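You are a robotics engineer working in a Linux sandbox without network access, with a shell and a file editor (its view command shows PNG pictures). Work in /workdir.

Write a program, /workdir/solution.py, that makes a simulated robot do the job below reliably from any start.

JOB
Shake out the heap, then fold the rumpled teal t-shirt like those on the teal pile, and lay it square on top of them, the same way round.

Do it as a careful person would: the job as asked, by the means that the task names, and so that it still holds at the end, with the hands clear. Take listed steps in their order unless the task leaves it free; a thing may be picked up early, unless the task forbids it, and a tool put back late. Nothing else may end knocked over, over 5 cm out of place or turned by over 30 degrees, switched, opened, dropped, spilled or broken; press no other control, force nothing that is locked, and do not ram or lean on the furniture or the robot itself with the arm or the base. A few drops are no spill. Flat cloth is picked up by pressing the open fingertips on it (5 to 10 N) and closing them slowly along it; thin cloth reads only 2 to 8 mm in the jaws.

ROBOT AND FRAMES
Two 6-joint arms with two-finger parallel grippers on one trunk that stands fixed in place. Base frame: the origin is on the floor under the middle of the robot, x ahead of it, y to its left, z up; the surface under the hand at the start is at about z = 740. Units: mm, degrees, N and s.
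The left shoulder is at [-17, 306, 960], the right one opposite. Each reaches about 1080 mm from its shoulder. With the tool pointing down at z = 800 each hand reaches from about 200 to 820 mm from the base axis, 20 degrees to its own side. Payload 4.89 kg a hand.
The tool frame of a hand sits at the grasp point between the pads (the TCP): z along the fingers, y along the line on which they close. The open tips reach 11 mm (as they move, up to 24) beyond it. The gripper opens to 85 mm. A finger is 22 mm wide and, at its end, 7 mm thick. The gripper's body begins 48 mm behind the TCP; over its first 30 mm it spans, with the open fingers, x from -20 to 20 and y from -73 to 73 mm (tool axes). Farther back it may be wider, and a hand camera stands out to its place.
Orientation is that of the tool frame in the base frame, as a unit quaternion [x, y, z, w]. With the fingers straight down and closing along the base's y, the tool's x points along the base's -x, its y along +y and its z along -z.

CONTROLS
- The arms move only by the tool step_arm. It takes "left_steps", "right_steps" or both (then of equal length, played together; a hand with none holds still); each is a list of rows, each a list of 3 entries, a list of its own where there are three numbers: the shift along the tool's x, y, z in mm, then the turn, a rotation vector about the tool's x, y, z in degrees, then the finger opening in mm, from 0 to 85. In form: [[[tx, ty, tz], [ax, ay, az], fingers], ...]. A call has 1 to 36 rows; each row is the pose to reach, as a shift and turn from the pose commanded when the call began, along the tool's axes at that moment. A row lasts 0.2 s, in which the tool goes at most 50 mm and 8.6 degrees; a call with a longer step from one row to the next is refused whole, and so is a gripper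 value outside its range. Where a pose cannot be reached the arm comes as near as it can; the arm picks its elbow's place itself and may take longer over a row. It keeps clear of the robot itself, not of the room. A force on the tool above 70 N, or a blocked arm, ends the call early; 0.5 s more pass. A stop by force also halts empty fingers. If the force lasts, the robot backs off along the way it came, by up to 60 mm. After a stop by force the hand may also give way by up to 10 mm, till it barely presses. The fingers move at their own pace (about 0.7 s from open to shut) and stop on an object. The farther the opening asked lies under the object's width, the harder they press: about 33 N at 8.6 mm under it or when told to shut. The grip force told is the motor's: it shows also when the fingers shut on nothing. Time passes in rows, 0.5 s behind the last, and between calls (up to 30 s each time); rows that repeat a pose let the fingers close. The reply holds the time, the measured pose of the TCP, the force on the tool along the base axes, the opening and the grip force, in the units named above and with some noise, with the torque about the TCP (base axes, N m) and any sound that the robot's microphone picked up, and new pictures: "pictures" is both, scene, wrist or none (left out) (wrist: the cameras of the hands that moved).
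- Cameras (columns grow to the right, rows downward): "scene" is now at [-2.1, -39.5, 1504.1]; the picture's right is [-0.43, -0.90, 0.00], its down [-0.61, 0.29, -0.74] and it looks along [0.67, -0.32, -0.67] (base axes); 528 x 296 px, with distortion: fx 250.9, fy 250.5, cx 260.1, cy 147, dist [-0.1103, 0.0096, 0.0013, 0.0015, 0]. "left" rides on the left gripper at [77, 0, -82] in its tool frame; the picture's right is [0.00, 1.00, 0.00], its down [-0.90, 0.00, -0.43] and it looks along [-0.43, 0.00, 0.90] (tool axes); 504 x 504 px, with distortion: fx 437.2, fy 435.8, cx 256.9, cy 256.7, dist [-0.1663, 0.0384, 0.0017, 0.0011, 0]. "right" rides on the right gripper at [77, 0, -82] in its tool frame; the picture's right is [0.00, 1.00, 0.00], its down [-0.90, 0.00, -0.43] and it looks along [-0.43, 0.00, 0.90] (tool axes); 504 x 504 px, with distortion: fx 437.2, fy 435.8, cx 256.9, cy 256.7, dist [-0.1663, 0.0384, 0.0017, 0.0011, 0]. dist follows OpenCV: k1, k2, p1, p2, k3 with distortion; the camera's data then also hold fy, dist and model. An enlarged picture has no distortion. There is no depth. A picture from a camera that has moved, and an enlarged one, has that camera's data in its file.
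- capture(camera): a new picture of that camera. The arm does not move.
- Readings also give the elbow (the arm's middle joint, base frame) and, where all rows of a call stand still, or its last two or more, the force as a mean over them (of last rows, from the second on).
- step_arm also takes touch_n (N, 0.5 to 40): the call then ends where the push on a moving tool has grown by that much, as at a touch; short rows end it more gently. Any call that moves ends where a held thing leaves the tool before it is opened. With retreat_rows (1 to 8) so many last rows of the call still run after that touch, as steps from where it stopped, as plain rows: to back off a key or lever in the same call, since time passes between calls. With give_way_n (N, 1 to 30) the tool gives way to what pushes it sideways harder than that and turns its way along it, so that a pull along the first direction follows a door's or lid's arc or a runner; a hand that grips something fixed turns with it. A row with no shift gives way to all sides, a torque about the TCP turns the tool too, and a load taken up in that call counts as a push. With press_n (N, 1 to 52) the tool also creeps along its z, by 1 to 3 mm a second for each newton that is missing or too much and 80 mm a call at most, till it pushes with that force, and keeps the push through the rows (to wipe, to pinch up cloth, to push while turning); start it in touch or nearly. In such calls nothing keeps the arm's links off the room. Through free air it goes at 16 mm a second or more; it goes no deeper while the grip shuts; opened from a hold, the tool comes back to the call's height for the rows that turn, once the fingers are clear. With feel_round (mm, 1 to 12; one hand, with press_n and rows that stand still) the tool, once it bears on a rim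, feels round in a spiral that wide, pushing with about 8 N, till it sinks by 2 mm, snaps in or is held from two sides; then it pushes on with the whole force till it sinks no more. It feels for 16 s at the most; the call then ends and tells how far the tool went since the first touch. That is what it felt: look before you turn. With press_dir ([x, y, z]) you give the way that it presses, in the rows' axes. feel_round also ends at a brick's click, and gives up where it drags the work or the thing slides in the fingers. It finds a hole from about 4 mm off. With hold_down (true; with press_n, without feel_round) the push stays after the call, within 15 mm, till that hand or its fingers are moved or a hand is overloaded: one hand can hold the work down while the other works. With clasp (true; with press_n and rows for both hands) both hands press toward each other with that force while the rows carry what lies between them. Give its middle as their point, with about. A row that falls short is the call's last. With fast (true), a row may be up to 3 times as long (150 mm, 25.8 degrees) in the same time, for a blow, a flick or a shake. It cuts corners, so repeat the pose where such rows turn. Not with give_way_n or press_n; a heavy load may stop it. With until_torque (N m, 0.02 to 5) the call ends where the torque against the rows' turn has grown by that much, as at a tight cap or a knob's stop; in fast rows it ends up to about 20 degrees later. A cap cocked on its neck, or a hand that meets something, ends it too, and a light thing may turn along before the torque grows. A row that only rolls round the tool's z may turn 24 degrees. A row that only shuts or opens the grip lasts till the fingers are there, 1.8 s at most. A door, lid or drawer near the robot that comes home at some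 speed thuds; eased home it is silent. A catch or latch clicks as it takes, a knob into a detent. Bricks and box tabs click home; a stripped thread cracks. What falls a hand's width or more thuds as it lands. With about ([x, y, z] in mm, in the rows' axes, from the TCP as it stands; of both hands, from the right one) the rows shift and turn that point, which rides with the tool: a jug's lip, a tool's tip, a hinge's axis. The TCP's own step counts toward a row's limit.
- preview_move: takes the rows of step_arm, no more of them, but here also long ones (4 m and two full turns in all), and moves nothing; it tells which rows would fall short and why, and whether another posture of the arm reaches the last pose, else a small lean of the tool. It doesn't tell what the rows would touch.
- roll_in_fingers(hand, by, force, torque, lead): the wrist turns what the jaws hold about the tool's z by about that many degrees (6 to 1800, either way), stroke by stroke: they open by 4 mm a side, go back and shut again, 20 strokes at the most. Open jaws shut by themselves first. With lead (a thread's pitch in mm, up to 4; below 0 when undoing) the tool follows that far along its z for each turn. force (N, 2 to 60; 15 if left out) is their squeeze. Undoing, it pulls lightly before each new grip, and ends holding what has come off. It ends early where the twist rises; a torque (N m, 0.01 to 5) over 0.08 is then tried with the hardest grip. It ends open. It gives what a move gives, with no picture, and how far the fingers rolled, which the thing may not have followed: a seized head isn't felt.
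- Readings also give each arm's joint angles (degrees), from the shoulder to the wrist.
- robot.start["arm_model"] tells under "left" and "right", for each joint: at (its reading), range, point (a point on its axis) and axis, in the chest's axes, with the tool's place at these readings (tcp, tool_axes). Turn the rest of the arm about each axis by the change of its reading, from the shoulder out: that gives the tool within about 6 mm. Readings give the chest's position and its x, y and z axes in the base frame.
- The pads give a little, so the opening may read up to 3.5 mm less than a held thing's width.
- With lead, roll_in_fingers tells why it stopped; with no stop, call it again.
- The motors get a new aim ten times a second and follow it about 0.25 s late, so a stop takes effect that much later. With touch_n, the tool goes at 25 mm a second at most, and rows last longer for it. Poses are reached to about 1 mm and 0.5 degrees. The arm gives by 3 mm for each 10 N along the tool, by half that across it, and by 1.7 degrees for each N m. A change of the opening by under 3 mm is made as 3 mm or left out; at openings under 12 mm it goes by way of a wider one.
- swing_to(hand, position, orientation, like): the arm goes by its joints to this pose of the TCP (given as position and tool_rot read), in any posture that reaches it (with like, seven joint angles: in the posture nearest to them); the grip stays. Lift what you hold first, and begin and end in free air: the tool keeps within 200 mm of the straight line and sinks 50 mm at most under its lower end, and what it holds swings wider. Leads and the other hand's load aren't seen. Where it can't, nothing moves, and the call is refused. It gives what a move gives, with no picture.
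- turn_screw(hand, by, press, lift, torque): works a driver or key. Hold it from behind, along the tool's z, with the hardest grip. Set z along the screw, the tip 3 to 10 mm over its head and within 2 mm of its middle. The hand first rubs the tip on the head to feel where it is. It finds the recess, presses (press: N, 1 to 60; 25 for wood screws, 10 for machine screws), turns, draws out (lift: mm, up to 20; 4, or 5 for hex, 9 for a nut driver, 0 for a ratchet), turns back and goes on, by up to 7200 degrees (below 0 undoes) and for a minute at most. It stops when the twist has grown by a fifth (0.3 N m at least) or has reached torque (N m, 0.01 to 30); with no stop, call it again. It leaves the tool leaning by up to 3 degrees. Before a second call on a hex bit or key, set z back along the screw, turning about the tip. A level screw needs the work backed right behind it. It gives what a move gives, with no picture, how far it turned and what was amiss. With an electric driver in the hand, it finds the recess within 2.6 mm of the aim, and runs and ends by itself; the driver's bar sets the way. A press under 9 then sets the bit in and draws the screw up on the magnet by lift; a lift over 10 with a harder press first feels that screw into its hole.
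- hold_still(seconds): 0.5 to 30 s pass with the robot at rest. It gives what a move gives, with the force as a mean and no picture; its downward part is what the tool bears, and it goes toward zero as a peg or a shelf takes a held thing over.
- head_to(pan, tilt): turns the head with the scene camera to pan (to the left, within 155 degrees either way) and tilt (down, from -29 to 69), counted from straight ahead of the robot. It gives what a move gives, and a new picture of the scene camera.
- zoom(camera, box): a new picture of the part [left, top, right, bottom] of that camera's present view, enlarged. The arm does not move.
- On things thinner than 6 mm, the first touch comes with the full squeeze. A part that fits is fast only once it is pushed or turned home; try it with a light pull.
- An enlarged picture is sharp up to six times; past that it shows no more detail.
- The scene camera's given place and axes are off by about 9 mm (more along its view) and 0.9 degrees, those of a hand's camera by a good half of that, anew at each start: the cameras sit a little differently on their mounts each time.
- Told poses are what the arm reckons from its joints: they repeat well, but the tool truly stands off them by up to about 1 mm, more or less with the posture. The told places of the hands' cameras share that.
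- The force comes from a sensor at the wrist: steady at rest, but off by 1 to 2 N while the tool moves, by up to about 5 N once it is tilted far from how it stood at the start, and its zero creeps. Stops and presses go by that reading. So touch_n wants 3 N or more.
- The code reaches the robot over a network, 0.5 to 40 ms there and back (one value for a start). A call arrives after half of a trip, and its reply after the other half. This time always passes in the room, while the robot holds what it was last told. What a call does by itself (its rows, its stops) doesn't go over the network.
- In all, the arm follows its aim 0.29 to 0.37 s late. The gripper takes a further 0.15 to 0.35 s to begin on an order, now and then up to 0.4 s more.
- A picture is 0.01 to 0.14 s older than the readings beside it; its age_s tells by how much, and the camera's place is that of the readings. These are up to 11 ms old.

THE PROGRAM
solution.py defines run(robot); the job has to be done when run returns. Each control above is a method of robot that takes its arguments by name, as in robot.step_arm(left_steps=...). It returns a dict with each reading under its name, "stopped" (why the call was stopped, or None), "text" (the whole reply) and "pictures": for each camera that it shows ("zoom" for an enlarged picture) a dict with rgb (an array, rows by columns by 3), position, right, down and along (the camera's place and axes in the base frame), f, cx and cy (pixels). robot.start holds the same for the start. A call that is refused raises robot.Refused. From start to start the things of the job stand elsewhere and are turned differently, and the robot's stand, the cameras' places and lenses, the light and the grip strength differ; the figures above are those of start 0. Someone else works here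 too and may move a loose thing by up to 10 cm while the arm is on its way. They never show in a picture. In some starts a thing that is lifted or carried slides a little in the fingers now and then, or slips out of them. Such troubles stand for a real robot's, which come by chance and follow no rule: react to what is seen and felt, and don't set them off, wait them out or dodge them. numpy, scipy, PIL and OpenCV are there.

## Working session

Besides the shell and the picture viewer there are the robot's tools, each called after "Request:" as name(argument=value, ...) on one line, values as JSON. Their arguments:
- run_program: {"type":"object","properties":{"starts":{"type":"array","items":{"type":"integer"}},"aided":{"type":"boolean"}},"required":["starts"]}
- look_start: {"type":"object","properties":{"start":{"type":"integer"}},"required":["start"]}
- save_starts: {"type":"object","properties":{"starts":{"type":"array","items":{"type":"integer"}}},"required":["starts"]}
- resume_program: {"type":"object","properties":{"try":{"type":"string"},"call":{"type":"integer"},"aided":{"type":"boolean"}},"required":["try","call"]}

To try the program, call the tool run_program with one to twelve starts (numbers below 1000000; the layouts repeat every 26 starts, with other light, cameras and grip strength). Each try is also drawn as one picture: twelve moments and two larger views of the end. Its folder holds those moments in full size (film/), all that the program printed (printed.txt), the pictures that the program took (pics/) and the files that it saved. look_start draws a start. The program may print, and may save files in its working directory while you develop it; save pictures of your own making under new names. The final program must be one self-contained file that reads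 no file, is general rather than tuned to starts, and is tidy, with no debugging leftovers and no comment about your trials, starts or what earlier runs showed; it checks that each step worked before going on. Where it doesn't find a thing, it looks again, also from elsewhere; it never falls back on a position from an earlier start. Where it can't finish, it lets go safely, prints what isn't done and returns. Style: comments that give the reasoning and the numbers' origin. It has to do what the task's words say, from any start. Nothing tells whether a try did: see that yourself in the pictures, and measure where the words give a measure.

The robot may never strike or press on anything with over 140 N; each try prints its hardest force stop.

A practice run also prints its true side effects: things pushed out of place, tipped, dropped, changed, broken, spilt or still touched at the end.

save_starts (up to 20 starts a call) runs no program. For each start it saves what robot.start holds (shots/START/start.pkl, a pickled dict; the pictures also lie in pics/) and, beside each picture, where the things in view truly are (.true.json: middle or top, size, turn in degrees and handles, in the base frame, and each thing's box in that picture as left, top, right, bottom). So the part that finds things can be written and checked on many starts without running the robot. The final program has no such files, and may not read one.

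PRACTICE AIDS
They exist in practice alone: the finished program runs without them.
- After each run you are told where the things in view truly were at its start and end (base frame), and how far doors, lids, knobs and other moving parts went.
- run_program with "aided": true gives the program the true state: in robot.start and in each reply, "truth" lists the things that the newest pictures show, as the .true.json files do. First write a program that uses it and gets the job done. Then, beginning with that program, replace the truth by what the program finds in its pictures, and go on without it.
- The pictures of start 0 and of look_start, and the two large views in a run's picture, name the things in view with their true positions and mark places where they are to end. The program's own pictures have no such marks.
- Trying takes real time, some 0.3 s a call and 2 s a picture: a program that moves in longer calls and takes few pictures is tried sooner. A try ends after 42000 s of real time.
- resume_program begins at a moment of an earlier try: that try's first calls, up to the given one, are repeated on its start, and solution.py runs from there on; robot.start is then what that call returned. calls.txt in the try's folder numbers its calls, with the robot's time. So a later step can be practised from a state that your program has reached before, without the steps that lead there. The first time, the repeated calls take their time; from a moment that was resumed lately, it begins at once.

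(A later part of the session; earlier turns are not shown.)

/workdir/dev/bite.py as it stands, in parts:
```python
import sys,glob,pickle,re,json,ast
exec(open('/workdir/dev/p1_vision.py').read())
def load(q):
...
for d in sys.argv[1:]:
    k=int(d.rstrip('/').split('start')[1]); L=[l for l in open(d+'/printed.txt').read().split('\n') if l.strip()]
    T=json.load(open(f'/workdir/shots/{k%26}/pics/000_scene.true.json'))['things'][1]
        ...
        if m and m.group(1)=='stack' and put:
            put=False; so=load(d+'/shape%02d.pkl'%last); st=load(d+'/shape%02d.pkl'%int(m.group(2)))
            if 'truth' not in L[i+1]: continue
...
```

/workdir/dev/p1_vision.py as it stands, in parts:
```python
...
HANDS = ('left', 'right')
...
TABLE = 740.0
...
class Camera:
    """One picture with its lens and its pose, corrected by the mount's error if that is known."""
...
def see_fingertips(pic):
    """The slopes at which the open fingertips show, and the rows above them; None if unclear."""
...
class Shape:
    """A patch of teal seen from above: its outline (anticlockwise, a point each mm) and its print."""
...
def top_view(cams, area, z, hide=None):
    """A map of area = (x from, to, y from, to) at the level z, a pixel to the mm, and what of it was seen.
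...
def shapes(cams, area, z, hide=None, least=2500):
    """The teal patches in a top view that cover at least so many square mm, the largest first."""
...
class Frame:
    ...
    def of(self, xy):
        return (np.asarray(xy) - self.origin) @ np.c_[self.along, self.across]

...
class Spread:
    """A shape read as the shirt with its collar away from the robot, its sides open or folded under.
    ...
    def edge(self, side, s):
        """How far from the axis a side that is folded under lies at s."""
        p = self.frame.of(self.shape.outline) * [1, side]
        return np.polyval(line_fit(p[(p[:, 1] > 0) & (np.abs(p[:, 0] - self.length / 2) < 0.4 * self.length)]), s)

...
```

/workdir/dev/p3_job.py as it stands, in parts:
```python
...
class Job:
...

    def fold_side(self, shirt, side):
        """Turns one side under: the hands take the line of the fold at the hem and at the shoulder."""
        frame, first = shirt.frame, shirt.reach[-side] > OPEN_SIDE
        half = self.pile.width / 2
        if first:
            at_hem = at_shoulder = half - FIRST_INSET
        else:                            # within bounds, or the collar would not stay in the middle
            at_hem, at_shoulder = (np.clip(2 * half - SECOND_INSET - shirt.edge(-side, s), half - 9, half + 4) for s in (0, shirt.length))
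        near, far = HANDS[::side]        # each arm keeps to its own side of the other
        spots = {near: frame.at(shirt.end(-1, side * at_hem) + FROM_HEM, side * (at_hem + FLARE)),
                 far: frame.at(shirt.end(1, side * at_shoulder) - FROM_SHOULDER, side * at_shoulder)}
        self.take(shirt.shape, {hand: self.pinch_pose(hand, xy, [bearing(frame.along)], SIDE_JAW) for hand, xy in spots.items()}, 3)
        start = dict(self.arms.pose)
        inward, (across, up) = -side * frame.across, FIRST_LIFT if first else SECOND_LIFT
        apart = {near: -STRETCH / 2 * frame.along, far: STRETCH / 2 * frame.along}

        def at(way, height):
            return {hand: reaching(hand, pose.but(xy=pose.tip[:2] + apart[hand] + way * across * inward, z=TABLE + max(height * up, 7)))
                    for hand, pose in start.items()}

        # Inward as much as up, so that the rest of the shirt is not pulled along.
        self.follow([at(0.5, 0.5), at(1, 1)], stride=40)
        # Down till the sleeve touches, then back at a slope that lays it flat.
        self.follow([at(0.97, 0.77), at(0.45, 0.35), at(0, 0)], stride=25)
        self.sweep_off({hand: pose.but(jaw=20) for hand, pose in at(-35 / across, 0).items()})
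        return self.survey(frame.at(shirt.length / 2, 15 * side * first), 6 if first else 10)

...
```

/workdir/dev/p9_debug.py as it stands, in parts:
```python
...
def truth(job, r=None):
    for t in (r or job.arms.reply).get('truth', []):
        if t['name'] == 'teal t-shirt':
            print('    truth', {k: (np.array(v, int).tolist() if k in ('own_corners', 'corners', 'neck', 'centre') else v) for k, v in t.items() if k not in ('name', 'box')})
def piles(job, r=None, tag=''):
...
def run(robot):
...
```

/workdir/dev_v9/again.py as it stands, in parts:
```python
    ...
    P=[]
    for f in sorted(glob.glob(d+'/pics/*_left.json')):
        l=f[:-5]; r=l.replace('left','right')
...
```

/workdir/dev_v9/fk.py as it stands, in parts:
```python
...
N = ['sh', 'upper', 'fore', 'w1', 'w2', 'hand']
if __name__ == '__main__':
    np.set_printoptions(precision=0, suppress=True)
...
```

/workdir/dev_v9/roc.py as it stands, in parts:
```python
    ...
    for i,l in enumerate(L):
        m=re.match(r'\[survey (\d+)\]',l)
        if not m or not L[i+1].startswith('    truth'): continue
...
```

View /workdir/view/a.png

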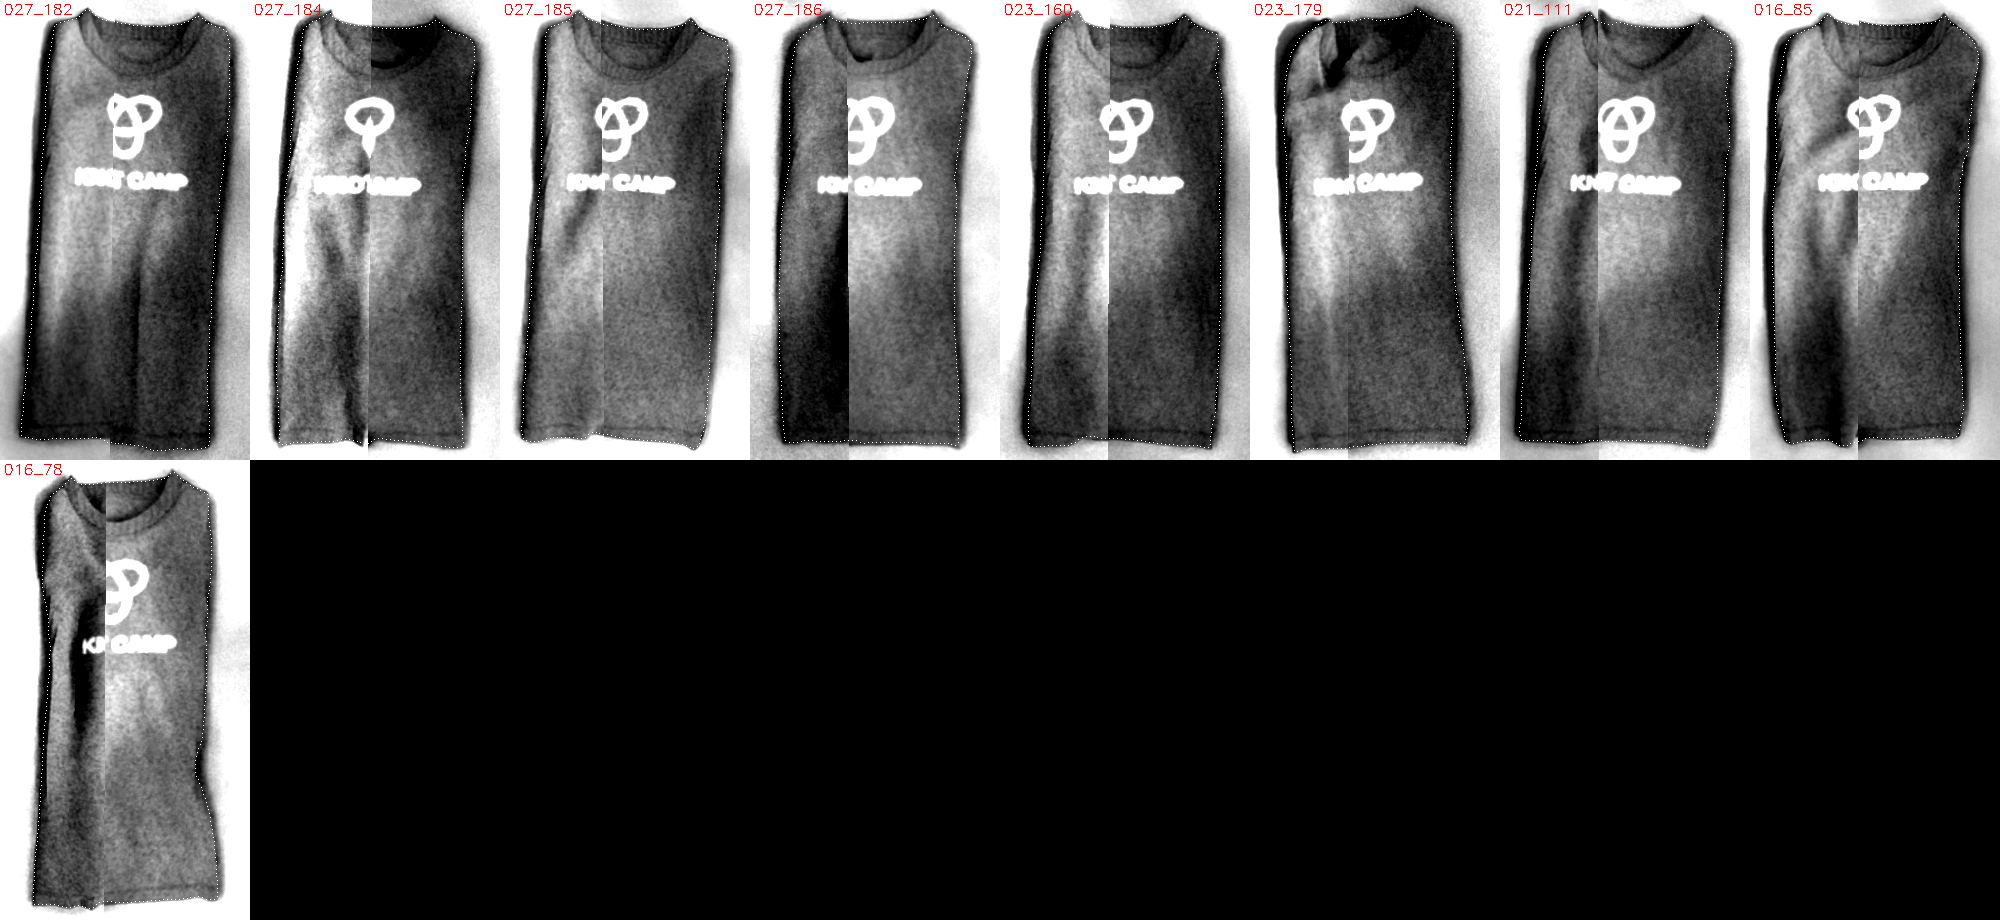

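```bash
cd /workdir; cat > dev/cuffs.py <<'E'
import sys,glob,pickle,re,json,ast
exec(open('/workdir/dev/p1_vision.py').read())
np.set_printoptions(precision=0,suppress=True,linewidth=220)
def load(q):
    x=pickle.load(open(q,'rb')); return Shape(*x[:3],np.zeros(len(x[0]),bool))
R=[]
for d in sys.argv[1:]:
    k=int(d.rstrip('/').split('start')[1]); L=[l for l in open(d+'/printed.txt').read().split('\n') if l.strip()]
    seq=[]; step=None
    for i,l in enumerate(L):
        if l.startswith('>> '): step=l.split()[1]; side=l.split()[-1]
        m=re.match(r'\[survey (\d+)\]',l)
        if m and 'truth' in L[i+1]:
            t=ast.literal_eval(L[i+1].split('truth',1)[1].strip()); seq.append((step,side,int(m.group(1)),t))
            if [s[0] for s in seq[-3:]]==['lay_out','fold_side','fold_side']:
                out=''; 
                for j,(st,sd,n,t) in enumerate(seq[-3:]):
                    sp=Spread(load(d+'/shape%02d.pkl'%n))
                    if not hasattr(sp,'frame'): break
                    c=np.array(t['own_corners'],float); q=np.c_[sp.frame.of(c[:,:2]),c[:,2]-740]
                    cu=q[2:][::-1] if j==0 and q[2,1]<q[3,1] else q[2:]
                    if j==0: flip=q[2,1]<q[3,1]
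                    cu=q[2:][::-1] if flip else q[2:]; he=q[:2][np.argsort(-q[:2,1])]
                    out+='| top %2.0f L %3.0f %4.0f %2.0f R %3.0f %4.0f %2.0f '%(t['top_z']-740,*cu.ravel())
                    if j==1: out+='e %3.0f '%sp.edge(1,330)
                    if j==2: out+='hem %4.0f %4.0f edges %3.0f %3.0f'%(*he[:,1],sp.edge(1,330),sp.edge(-1,330))
                else:
                    if seq[-2][1]=='1': R.append((t['top_z'],'%s %3d '%(d[5:8],k)+out))
for _,s in sorted(R): print(s)
E
python3 dev/cuffs.py runs/01[6-9]_* runs/02[01237]_* 2>&1 | tail -130
```

```text
016  93 | top 30 L 296  189  6 R 348 -121 18 | top 27 L 306  -14  7 R 346 -124 18 e  96 | top 24 L 305   -4  5 R 334   41 12 hem   57  -33 edges 102  88
023 181 | top 31 L 317  176  1 R 309 -219  5 | top 28 L 332  -51  5 R 309 -229  6 e  85 | top 24 L 326  -59  2 R 331   40  6 hem   44  -28 edges  89  78
016  83 | top 39 L 315  166  8 R 355 -208  1 | top 32 L 318    8  8 R 344 -228  1 e  91 | top 25 L 314   11  7 R 334   45  6 hem   61  -49 edges  99  89
016  94 | top 31 L 297  147  4 R 313 -222  4 | top 22 L 316  -23  8 R 318 -233  9 e  86 | top 25 L 318  -22  8 R 340   32  5 hem   22  -45 edges  88  92
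016  96 | top 35 L 320  166  9 R 316 -160  1 | top 32 L 324   37  9 R 317 -168  1 e  96 | top 25 L 323   40  9 R 348   42 17 hem   46  -55 edges  97  97
022 131 | top 34 L 305  183 10 R 356 -133 21 | top 27 L 310   -6  7 R 354 -136 21 e  84 | top 25 L 307  -12  7 R 329   54 15 hem   51  -27 edges  80  85
022 144 | top 32 L 295  189  7 R 297 -174  8 | top 32 L 318   -1  7 R 299 -182  7 e  84 | top 25 L 319  -11  7 R 332   49 12 hem    9  -36 edges  81  85
023 156 | top 33 L 313  157  9 R 300 -149  7 | top 32 L 324   39  4 R 294 -155  7 e  86 | top 25 L 321   34  3 R 330   43 13 hem   31  -53 edges  83  94
023 160 | top 30 L 305  193 12 R 318 -141  8 | top 24 L 326  -43 10 R 320 -147  7 e  85 | top 25 L 322  -44  8 R 323   43 15 hem   29  -29 edges  85  89
023 166 | top 32 L 308  169  1 R 299 -150  1 | top 31 L 318  -70  1 R 302 -164  1 e  75 | top 25 L 315    1 11 R 337   52  5 hem   51  -30 edges  82  80
023 166 | top 34 L 294  159  9 R 307 -205  2 | top 26 L 312  -34  7 R 311 -221  4 e  84 | top 25 L 317   28  8 R 333   41  6 hem   51  -41 edges  89  90
027 182 | top 30 L 316  214  3 R 301 -199  9 | top 28 L 306  -11  5 R 303 -209  9 e  87 | top 25 L 305   -5  4 R 323   29 12 hem   33  -33 edges  90  91
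016  98 | top 20 L 330  230  5 R 338 -145  1 | top 23 L 307  -28  1 R 329 -155  1 e  88 | top 26 L 303  -21  1 R 328   52  5 hem   62  -34 edges  96  86
021 104 | top 36 L 295  163  6 R 296 -179  9 | top 32 L 321  -20  9 R 298 -190  9 e  87 | top 26 L 319  -14  8 R 335   38 14 hem   52  -26 edges  95  90
021 114 | top 29 L 301  187  4 R 320 -227  2 | top 24 L 313   15  5 R 321 -235  4 e  95 | top 26 L 314   14  3 R 341   41  7 hem   20  -34 edges  96  95
021 116 | top 33 L 303  156  6 R 325 -225  1 | top 21 L 333  -41  9 R 325 -237  5 e  88 | top 26 L 330  -50  4 R 332   38  5 hem   20  -53 edges  92  89
021 126 | top 30 L 311  161  1 R 341 -229  5 | top 24 L 299   30  1 R 334 -242  8 e  89 | top 26 L 296   35  1 R 332   42  9 hem   68  -60 edges  94  91
021 129 | top 33 L 290  184 10 R 298 -195  1 | top 28 L 309   16  9 R 301 -216  3 e  97 | top 26 L 312   29  7 R 342   37 13 hem   56  -25 edges 109  89
023 180 | top 37 L 306  179  1 R 364 -156 18 | top 22 L 320   23  1 R 368 -158 18 e  79 | top 26 L 323    5  1 R 333   33  5 hem   25  -38 edges  71  86
027 187 | top 33 L 299  175  6 R 310 -185  1 | top 32 L 325  -43  1 R 306 -197  1 e  85 | top 26 L 319  -30  1 R 334   34  5 hem   58  -34 edges  93  85
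027 188 | top 31 L 302  148  7 R 312 -179  1 | top 29 L 326  -21  7 R 304 -196  1 e  90 | top 26 L 331  -33  3 R 337   32  6 hem   22  -45 edges  93  95
027 191 | top 30 L 298  186  1 R 320 -223  1 | top 24 L 333  -19  1 R 324 -234  4 e  89 | top 26 L 329   -6  1 R 342   37  7 hem   52  -48 edges  97  91
016  95 | top 30 L 288  205  8 R 296 -172  1 | top 27 L 320  -25  9 R 295 -196  1 e  92 | top 27 L 324  -28  7 R 343   33  6 hem   44  -27 edges  98  90
023 165 | top 32 L 310  223  5 R 305 -175  4 | top 29 L 307  -13  4 R 303 -187  6 e  83 | top 27 L 311  -10  3 R 342   41 12 hem   15  -32 edges  90  90
023 168 | top 27 L 303  178 10 R 362 -152 15 | top 23 L 312   -8  7 R 362 -153 15 e  85 | top 27 L 311  -25  7 R 329   30 13 hem   19  -37 edges  77  89
023 173 | top 27 L 327  169  5 R 357 -165  1 | top 20 L 324  -51  7 R 352 -172  1 e  82 | top 27 L 319  -58  6 R 326   40  5 hem   16  -47 edges  79  87
027 183 | top 29 L 315  150  5 R 363 -138 26 | top 28 L 324  -51  4 R 360 -153 25 e  82 | top 27 L 322  -51  2 R 335    6  6 hem   30  -72 edges  82  97
027 192 | top 34 L 297  199 13 R 306 -152  1 | top 34 L 305  -12  7 R 304 -166  1 e  82 | top 27 L 305   -1  4 R 337   39  5 hem   32  -43 edges  89  89
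016  90 | top 25 L 300  196 10 R 323 -218  1 | top 24 L 310  -26 11 R 323 -233  4 e  95 | top 28 L 307  -26  9 R 328   29  5 hem   68  -47 edges 101  89
016  97 | top 25 L 307  210  5 R 360 -158 21 | top 25 L 299  -34  7 R 357 -167 21 e  90 | top 28 L 294  -44  5 R 328   11  5 hem   42  -69 edges  83  94
016 103 | top 37 L 298  183  1 R 304 -175  7 | top 32 L 309  -42  9 R 301 -187  8 e  89 | top 28 L 305  -50  7 R 322   31 15 hem   54  -62 edges  88  91
021 108 | top 29 L 294  178  7 R 338 -233  5 | top 24 L 321   14  7 R 339 -239  7 e  90 | top 28 L 318   19  3 R 341   45  5 hem   59  -19 edges  97  82
021 112 | top 32 L 289  171  4 R 359 -169 16 | top 26 L 311  -31 11 R 361 -171 16 e  92 | top 28 L 311  -24  5 R 341   38  8 hem   62  -20 edges 100  84
022 132 | top 31 L 307  187 12 R 355  -94 16 | top 27 L 311   40 10 R 353 -108 17 e  79 | top 28 L 306   53 11 R 336   37 20 hem   48  -35 edges  84  85
022 133 | top 33 L 291  166 10 R 294 -182  1 | top 29 L 297   -1  7 R 296 -192  1 e  81 | top 28 L 297   -4  4 R 333   31  5 hem   15  -53 edges  81  93
022 141 | top 35 L 305  175  9 R 309 -208  1 | top 27 L 309   11  4 R 314 -217  1 e  80 | top 28 L 310   -1  4 R 336   40  6 hem    8  -52 edges  74  88
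022 145 | top 29 L 292  199  5 R 300 -204  1 | top 25 L 308  -19  5 R 302 -212  2 e  80 | top 28 L 305  -14  4 R 333   46  5 hem   33  -24 edges  83  86
023 175 | top 32 L 338  226  5 R 264 -153  1 | top 32 L 318  -43  1 R 263 -157  1 e  83 | top 28 L 323  -48  1 R 345   33  5 hem   46  -17 edges  84  88
023 181 | top 38 L 285  172  7 R 358 -110 18 | top 36 L 296    1  7 R 357 -118 19 e  97 | top 28 L 296    4  5 R 333   41 14 hem   49  -33 edges  97  93
027 189 | top 34 L 292  172  8 R 292 -194  8 | top 29 L 316  -29  8 R 296 -201  8 e  85 | top 28 L 313  -31  8 R 331   25 12 hem   23  -38 edges  87  97
027 207 | top 31 L 331  113  7 R 333 -234  2 | top 24 L 311   17  9 R 330 -243  7 e  89 | top 28 L 305    9  9 R 320   32  7 hem   44  -58 edges  88  78
021 117 | top 32 L 298  177  9 R 342 -230  2 | top 21 L 318  -33  6 R 335 -239  7 e  88 | top 29 L 313  -34  8 R 340   39  5 hem   57  -20 edges  86  82
021 121 | top 31 L 303  194  5 R 363 -129 17 | top 30 L 301   14  5 R 361 -135 16 e  92 | top 29 L 300   24  4 R 338   29 16 hem   67  -45 edges 100  86
021 123 | top 29 L 305  196  9 R 334 -234  3 | top 22 L 315   -5  5 R 330 -239  5 e  90 | top 29 L 314    5  3 R 328   41  5 hem   52  -56 edges  92  90
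022 135 | top 39 L 297  172 11 R 334 -230  5 | top 25 L 316  -22 10 R 331 -236  5 e  83 | top 29 L 314  -27  3 R 338  -44 11 hem   39  -17 edges  86  79
022 150 | top 32 L 291  184  7 R 345  -90 16 | top 28 L 301    3  5 R 336 -101 16 e  86 | top 29 L 301    2  4 R 316   45 15 hem   50  -59 edges  88  84
022 151 | top 31 L 321  164  7 R 308 -143  8 | top 32 L 332  -17  4 R 304 -155  7 e  77 | top 29 L 333  -12  1 R 333   14 14 hem   35  -44 edges  85  84
023 163 | top 30 L 289  181  9 R 371 -138 18 | top 24 L 313  -39  8 R 372 -141 18 e  86 | top 29 L 323   38  8 R 338   13 11 hem   35  -53 edges  88  88
023 164 | top 36 L 296  192  9 R 352 -147 25 | top 36 L 316  -37  4 R 352 -153 25 e  90 | top 29 L 312  -48  7 R 330   23  9 hem   27  -30 edges  87  86
023 173 | top 33 L 293  194 10 R 368 -126 16 | top 32 L 312  -17 17 R 364 -133 16 e  88 | top 29 L 313  -29  8 R 344   33  5 hem   63  -23 edges  93  85
023 180 | top 23 L 312  148  1 R 336 -224  5 | top 21 L 319  -42  1 R 329 -234  8 e  88 | top 29 L 317  -43  1 R 336   32  7 hem   33  -26 edges  91  83
027 185 | top 39 L 285  154  1 R 320 -157  9 | top 37 L 310  -59  2 R 318 -171 11 e  87 | top 29 L 315  -80  1 R 333    7 16 hem   69  -68 edges  80  97
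021 113 | top 30 L 298  169 10 R 338 -235  4 | top 22 L 308    7  7 R 333 -243  9 e  94 | top 30 L 309   17  7 R 336   41  6 hem   44  -34 edges  98  85
023 165 | top 36 L 283  133  5 R 347 -153 10 | top 30 L 304  -38  6 R 339 -178  9 e  87 | top 30 L 304  -26  6 R 355   11 15 hem  116  -60 edges  96  87
022 148 | top 25 L 301  205  7 R 368 -117 16 | top 22 L 306  -25  4 R 365 -122 15 e  85 | top 31 L 298   38  9 R 341    7 16 hem   31  -50 edges  86  86
023 163 | top 32 L 313  160  1 R 365 -150 10 | top 28 L 322  -49  1 R 363 -151 10 e  88 | top 31 L 326   21  9 R 326   34  6 hem   71  -82 edges  86  90
016  83 | top 34 L 294  161  9 R 365 -109 16 | top 28 L 313    8  9 R 363 -119 16 e  87 | top 32 L 313    6  8 R 347   24  5 hem   48  -52 edges  87  86
021 111 | top 35 L 294  141  1 R 289 -152  7 | top 36 L 340  -50  1 R 293 -157  7 e  95 | top 32 L 335  -41  1 R 322   13 21 hem   48  -19 edges 102  85
027 185 | top 31 L 284  184  9 R 354 -152 19 | top 28 L 320  -51  7 R 355 -156 19 e  86 | top 32 L 320  -27  6 R 325   16 17 hem   21  -34 edges  86  95
027 190 | top 32 L 300  193  4 R 298 -194  1 | top 29 L 303   12  7 R 300 -205  1 e  84 | top 32 L 304   19  7 R 336   32 10 hem   31  -39 edges  90  93
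023 160 | top 30 L 301  182  8 R 305 -186  6 | top 28 L 331  -37  9 R 302 -196  7 e  87 | top 33 L 327  -57  7 R 314   27 16 hem   15  -49 edges  78  97
023 156 | top 33 L 365  159 18 R 318 -149  2 | top 32 L 293   39  1 R 309 -160  3 e  88 | top 34 L 293   46  1 R 334   21 17 hem   56  -44 edges  91  86
016  98 | top 31 L 304  141  1 R 315 -212  1 | top 23 L 301  -20  1 R 312 -223  1 e  87 | top 35 L 291  -16  1 R 327   18 16 hem   35  -34 edges  88  98
016  85 | top 29 L 297  161  9 R 325 -225  1 | top 29 L 300  -26  7 R 317 -233  4 e  99 | top 36 L 300  -14  6 R 337   26  6 hem   51    7 edges 112  81
023 179 | top 27 L 291  188  9 R 359 -163 18 | top 25 L 298   -6  8 R 358 -167 18 e  90 | top 36 L 299  -16  7 R 336   21 15 hem   45   -9 edges  91  75
022 136 | top 26 L 324  172  5 R 322 -223  1 | top 32 L 316  -48  6 R 322 -234  6 e  80 | top 39 L 308  -45  8 R 347    8  5 hem   15  -23 edges  85  78
027 184 | top 21 L 316  214  4 R 348 -226  9 | top 32 L 291  -34 14 R 329 -238  9 e  81 | top 39 L 288  -31  9 R 343   12  6 hem   32  -30 edges  88  88
016  82 | top 31 L 296  187 12 R 364 -142 15 | top 24 L 311    7  8 R 362 -147 15 e  86 | top 40 L 299   -6  7 R 334   32  5 hem   77    4 edges  83  71
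022 146 | top 27 L 296  192  9 R 363 -147 15 | top 33 L 318  -47 15 R 362 -150 15 e  86 | top 40 L 304  -16  6 R 344  -32  8 hem   40    5 edges  97  74
023 175 | top 30 L 295  165  7 R 375 -139 12 | top 26 L 293  -11  7 R 373 -145 12 e  86 | top 40 L 289  -19  3 R 347   15  5 hem   50   -3 edges  89  81
027 186 | top 36 L 289  162  7 R 328 -223  1 | top 28 L 324  -46 11 R 325 -232  7 e  87 | top 40 L 323  -50  5 R 334   10  5 hem   28  -14 edges  92  79
016  78 | top 35 L 309  180  1 R 315 -186  1 | top 29 L 301  -10  1 R 308 -206  1 e  82 | top 42 L 294   -6  1 R 341    6 13 hem   60   -6 edges  83  81
016  82 | top 23 L 319  231  4 R 363 -138 17 | top 31 L 307  -45 12 R 361 -143 17 e  83 | top 42 L 289  -38  8 R 342   24  5 hem   78   18 edges  95  66
```

```bash
cd /workdir; ls runs/027_start184/pics | tr '\n' ' '; cat runs/027_start184/pics/$(ls runs/027_start184/pics | grep json | tail -8 | head -1) | head -30; cat runs/027_start184/calls.txt | sed -n 36,50p
```

```text
000_left.json 000_left.png 000_right.json 000_right.png 000_scene.json 000_scene.png 001_left.json 001_left.png 001_right.json 001_right.png 003_scene.json 003_scene.png 004_zoom.json 004_zoom.png 005_right.json 005_right.png 006_right.json 006_right.png 008_right.json 008_right.png 010_left.json 010_left.png 014_scene.json 014_scene.png 015_zoom.json 015_zoom.png 016_left.json 016_left.png 016_right.json 016_right.png 018_left.json 018_left.png 018_right.json 018_right.png 031_left.json 031_left.png 031_right.json 031_right.png 033_left.json 033_left.png 033_right.json 033_right.png 043_left.json 043_left.png 043_right.json 043_right.png 044_left.json 044_left.png 044_right.json 044_right.png 053_left.json 053_left.png 053_right.json 053_right.png 055_left.json 055_left.png 055_right.json 055_right.png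 063_left.json 063_left.png 063_right.json 063_right.png 064_left.json 064_left.png 064_right.json 064_right.png 067_left.json 067_left.png 067_right.json 067_right.png 075_zoom.json 075_zoom.png 078_zoom.json 078_zoom.png 080_left.json 080_left.png 080_right.json 080_right.png 084_zoom.json 084_zoom.png {"position": [409.1, -312.6, 1231.2], "right": [-0.9933, -0.1154, -0.002], "down": [-0.1143, 0.9805, 0.1596], "along": [-0.0165, 0.1587, -0.9872], "f": 437.2, "cx": 256.9, "cy": 256.7, "fy": 435.8, "dist": [-0.1663, 0.0384, 0.0017, 0.0011, 0], "model": "radial", "age_s": 0.047}36 94.7 s step_arm
37 97.1 s step_arm
38 100.3 s step_arm
39 103.6 s step_arm
40 107.0 s step_arm
41 110.5 s step_arm
42 111.9 s step_arm
43 118.2 s step_arm
44 120.1 s step_arm
45 123.1 s step_arm
46 125.8 s step_arm
47 129.2 s step_arm
48 131.3 s step_arm
49 133.8 s step_arm
50 135.3 s step_arm
```

```bash
cd /workdir; cat > dev/relief.py <<'E'
"""relief.py out.png n run[:pic] ... : stereo height map of the n-th survey (shapeNN) of each run"""
import sys,glob,pickle,re,json,os
exec(open('/workdir/dev/p1_vision.py').read())
def pic(q):
    d=json.load(open(q[:-3]+'json')); d['rgb']=cv2.imread(q)[:,:,::-1].copy(); return d
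def surveys(d):
    out=[]
    for q in sorted(glob.glob(d+'/pics/*_left.json')):
        r=q.replace('_left','_right')
        if os.path.exists(r):
            a,b=json.load(open(q)),json.load(open(r))
            if a['right'][0]<-.9 and b['right'][0]>.9 and abs(a['position'][2]-b['position'][2])<45 and 1120<a['position'][2]<1200 or (abs(a['right'][0])>.9 and abs(b['right'][0])>.9 and a['right'][0]*b['right'][0]<0 and 1120<a['position'][2]<1200 and 1120<b['position'][2]<1200): out.append(q[:-9])
    return out
def mounts(d):
    M={}
    for h in HANDS:
        f=see_fingertips(pic(d+'/pics/001_%s.png'%h)); M[h]=least_squares(mount_misfit,np.zeros(6),args=(f[0],)).x if f else np.zeros(6)
    return M
def relief(cams,area,zs=np.arange(0,48,1.5)):
    S=[]
    for z in zs:
        g=[np.log(top_view([c],area,TABLE+z)[0].sum(axis=2)+5) for c in cams]
        g=[x-cv2.GaussianBlur(x,(0,0),3) for x in g]
        g=[x/np.sqrt(cv2.GaussianBlur(x*x,(0,0),2)+1e-5) for x in g]
        best=np.max([cv2.GaussianBlur(g[0]*np.roll(g[1],k,axis=1),(0,0),7) for k in range(-3,4)],axis=0)
        S.append(best)
    S=np.array(S); return zs[S.argmax(0)],S.max(0)
if __name__=='__main__':
    ims=[]
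    for a in sys.argv[3:]:
        d=a; n=int(sys.argv[2]); base=surveys(d)[n]; M=mounts(d)
        cams=[Camera(pic(base+h+'.png'),M[h],330) for h in HANDS]
        sh=shapes(cams,(260,760,-170,400),750)[0]; y=int(sh.middle[1]); area=(270,740,y-125,y+125)
        H,Q=relief(cams,area)
        im=cv2.applyColorMap(np.clip(H*5.5,0,255).astype(np.uint8),cv2.COLORMAP_JET)
        m=np.zeros(H.shape,np.uint8); cv2.fillPoly(m,[(sh.outline-[270,y-125]).astype(np.int32)],1); im[m==0]=0; im[Q<.12]=0
        im=np.ascontiguousarray(im.transpose(1,0,2)[::-1,::-1]); cv2.putText(im,d[5:].replace('start',''),(3,14),0,0.5,(255,255,255),1); ims.append(im)
    ims+=[ims[0]*0]*(-len(ims)%8)
    cv2.imwrite(sys.argv[1],np.vstack([np.hstack(ims[i:i+8]) for i in range(0,len(ims),8)]))
E
time python3 dev/relief.py view/a.png -1 runs/027_start18[2346789] runs/027_start19[012] runs/027_start207 runs/021_start111 runs/016_start85 runs/016_start78 runs/022_start136
```

```text
Traceback (most recent call last):
  File "/workdir/dev/relief.py", line 31, in <module>
    d=a; n=int(sys.argv[2]); base=surveys(d)[n]; M=mounts(d)
                                  ~~~~~~~~~~^^^
IndexError: list index out of range

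real	0m16.017s
user	0m14.966s
sys	0m1.019s
```

View /workdir/view/a.png

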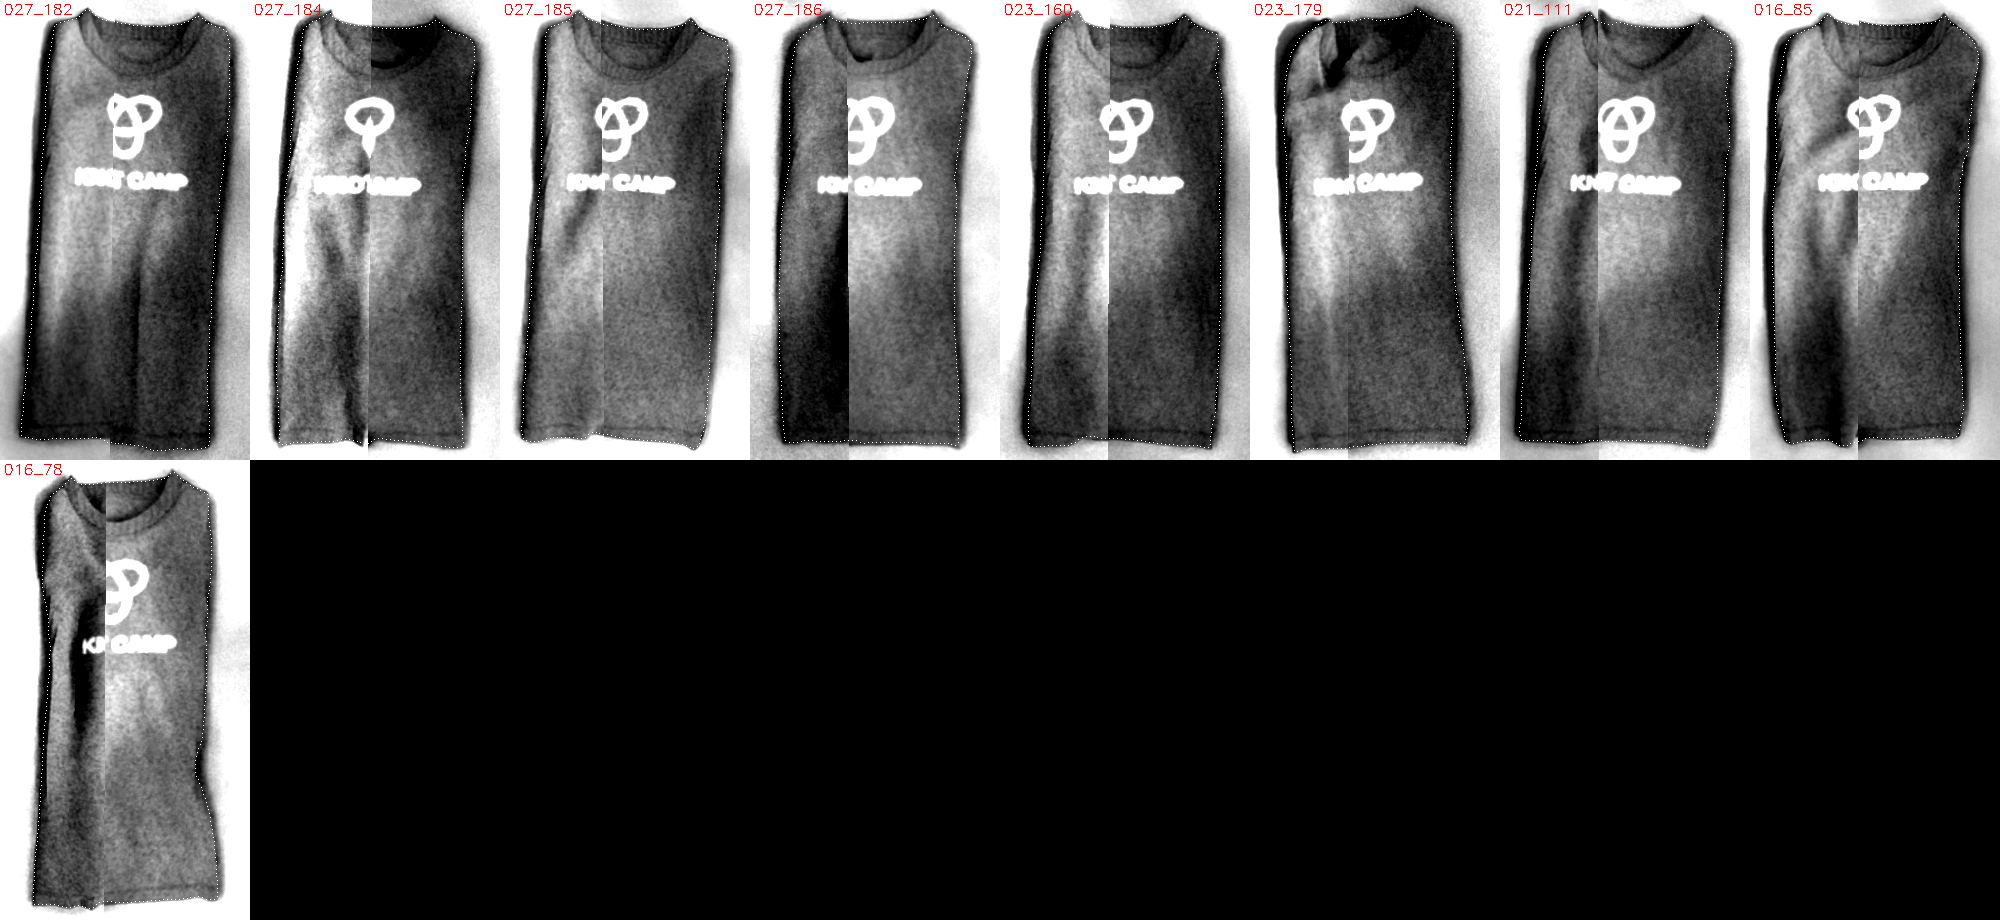

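```bash
cd /workdir; for d in runs/027* runs/021_start111 runs/016_start85 runs/022_start136 runs/023_start160; do echo -n "$d $(ls $d/pics | wc -l); "; done; echo; cat runs/027_start184/pics/063_left.json; echo;  cat runs/027_start184/pics/063_right.json; df -h /workdir | tail -1
```

```text
runs/027_start182 80; runs/027_start183 80; runs/027_start184 80; runs/027_start185 160; runs/027_start186 84; runs/027_start187 80; runs/027_start188 80; runs/027_start189 80; runs/027_start190 84; runs/027_start191 80; runs/027_start192 84; runs/027_start207 84; runs/021_start111 0; runs/016_start85 0; runs/022_start136 90; runs/023_start160 152; 
{"position": [506.5, 343.7, 1194.7], "right": [1.0, 0.0009, 0.0014], "down": [0.0003, -0.9028, 0.43], "along": [0.0016, -0.43, -0.9028], "f": 437.2, "cx": 256.9, "cy": 256.7, "fy": 435.8, "dist": [-0.1663, 0.0384, 0.0017, 0.0011, 0], "model": "radial", "age_s": 0.031}
{"position": [507.5, -136.3, 1196.4], "right": [-1.0, -0.0039, -0.0046], "down": [-0.0055, 0.9063, 0.4226], "along": [0.0026, 0.4226, -0.9064], "f": 437.2, "cx": 256.9, "cy": 256.7, "fy": 435.8, "dist": [-0.1663, 0.0384, 0.0017, 0.0011, 0], "model": "radial", "age_s": 0.035}/dev/vda        252G  3.0G   79G   4% /ls: cannot access 'runs/021_start111/pics': No such file or directory
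ls: cannot access 'runs/016_start85/pics': No such file or directory
```

```bash
cd /workdir; python3 - <<'E'
s=open('dev/relief.py').read()
import re
a=s.index("            if a['right'][0]<-.9"); b=s.index("\n",a)
s=s[:a]+"            if a['right'][0]>.9 and b['right'][0]<-.9 and 1150<a['position'][2]<1230 and 1150<b['position'][2]<1225 and abs(a['position'][0]-b['position'][0])<40: out.append(q[:-9])"+s[b:]
s=s.replace("d=a; n=int(sys.argv[2]);","d,n=(a+':'+sys.argv[2]).split(':')[:2]; n=int(n);")
open('dev/relief.py','w').write(s)
E
time python3 dev/relief.py view/a.png 4 runs/027_start18[23456789] runs/027_start19[012] runs/027_start207 runs/022_start136 runs/023_start160 runs/023_start179 runs/023_start175
```

```text
Traceback (most recent call last):
  File "/workdir/dev/relief.py", line 31, in <module>
    d,n=(a+':'+sys.argv[2]).split(':')[:2]; n=int(n); base=surveys(d)[n]; M=mounts(d)
                                                           ~~~~~~~~~~^^^
IndexError: list index out of range

real	0m0.514s
user	0m0.643s
sys	0m0.043s
```

View /workdir/view/a.png

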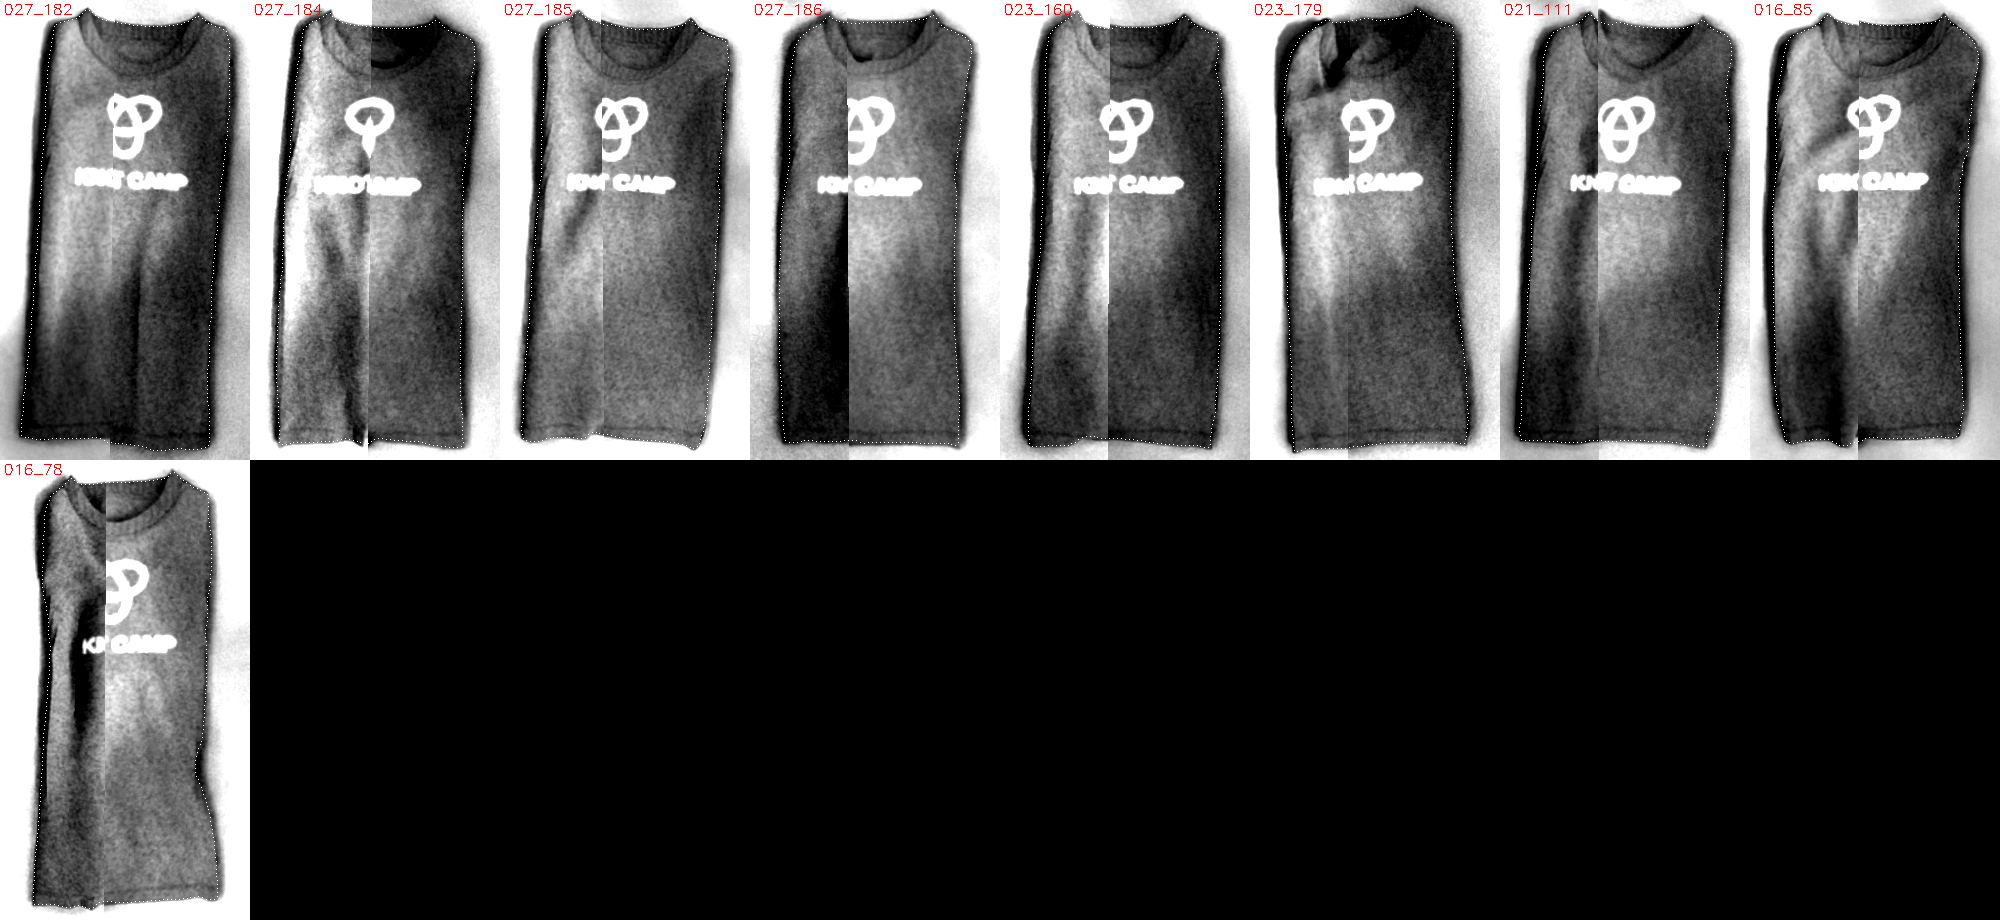

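```bash
cd /workdir; rm view/a.png; time python3 dev/relief.py view/a.png 3 runs/027_start18[23456789] runs/027_start19[012] runs/027_start207 runs/022_start136 runs/023_start160 runs/023_start179 runs/023_start175
```

```text
real	0m23.651s
user	0m22.190s
sys	0m1.235s
```

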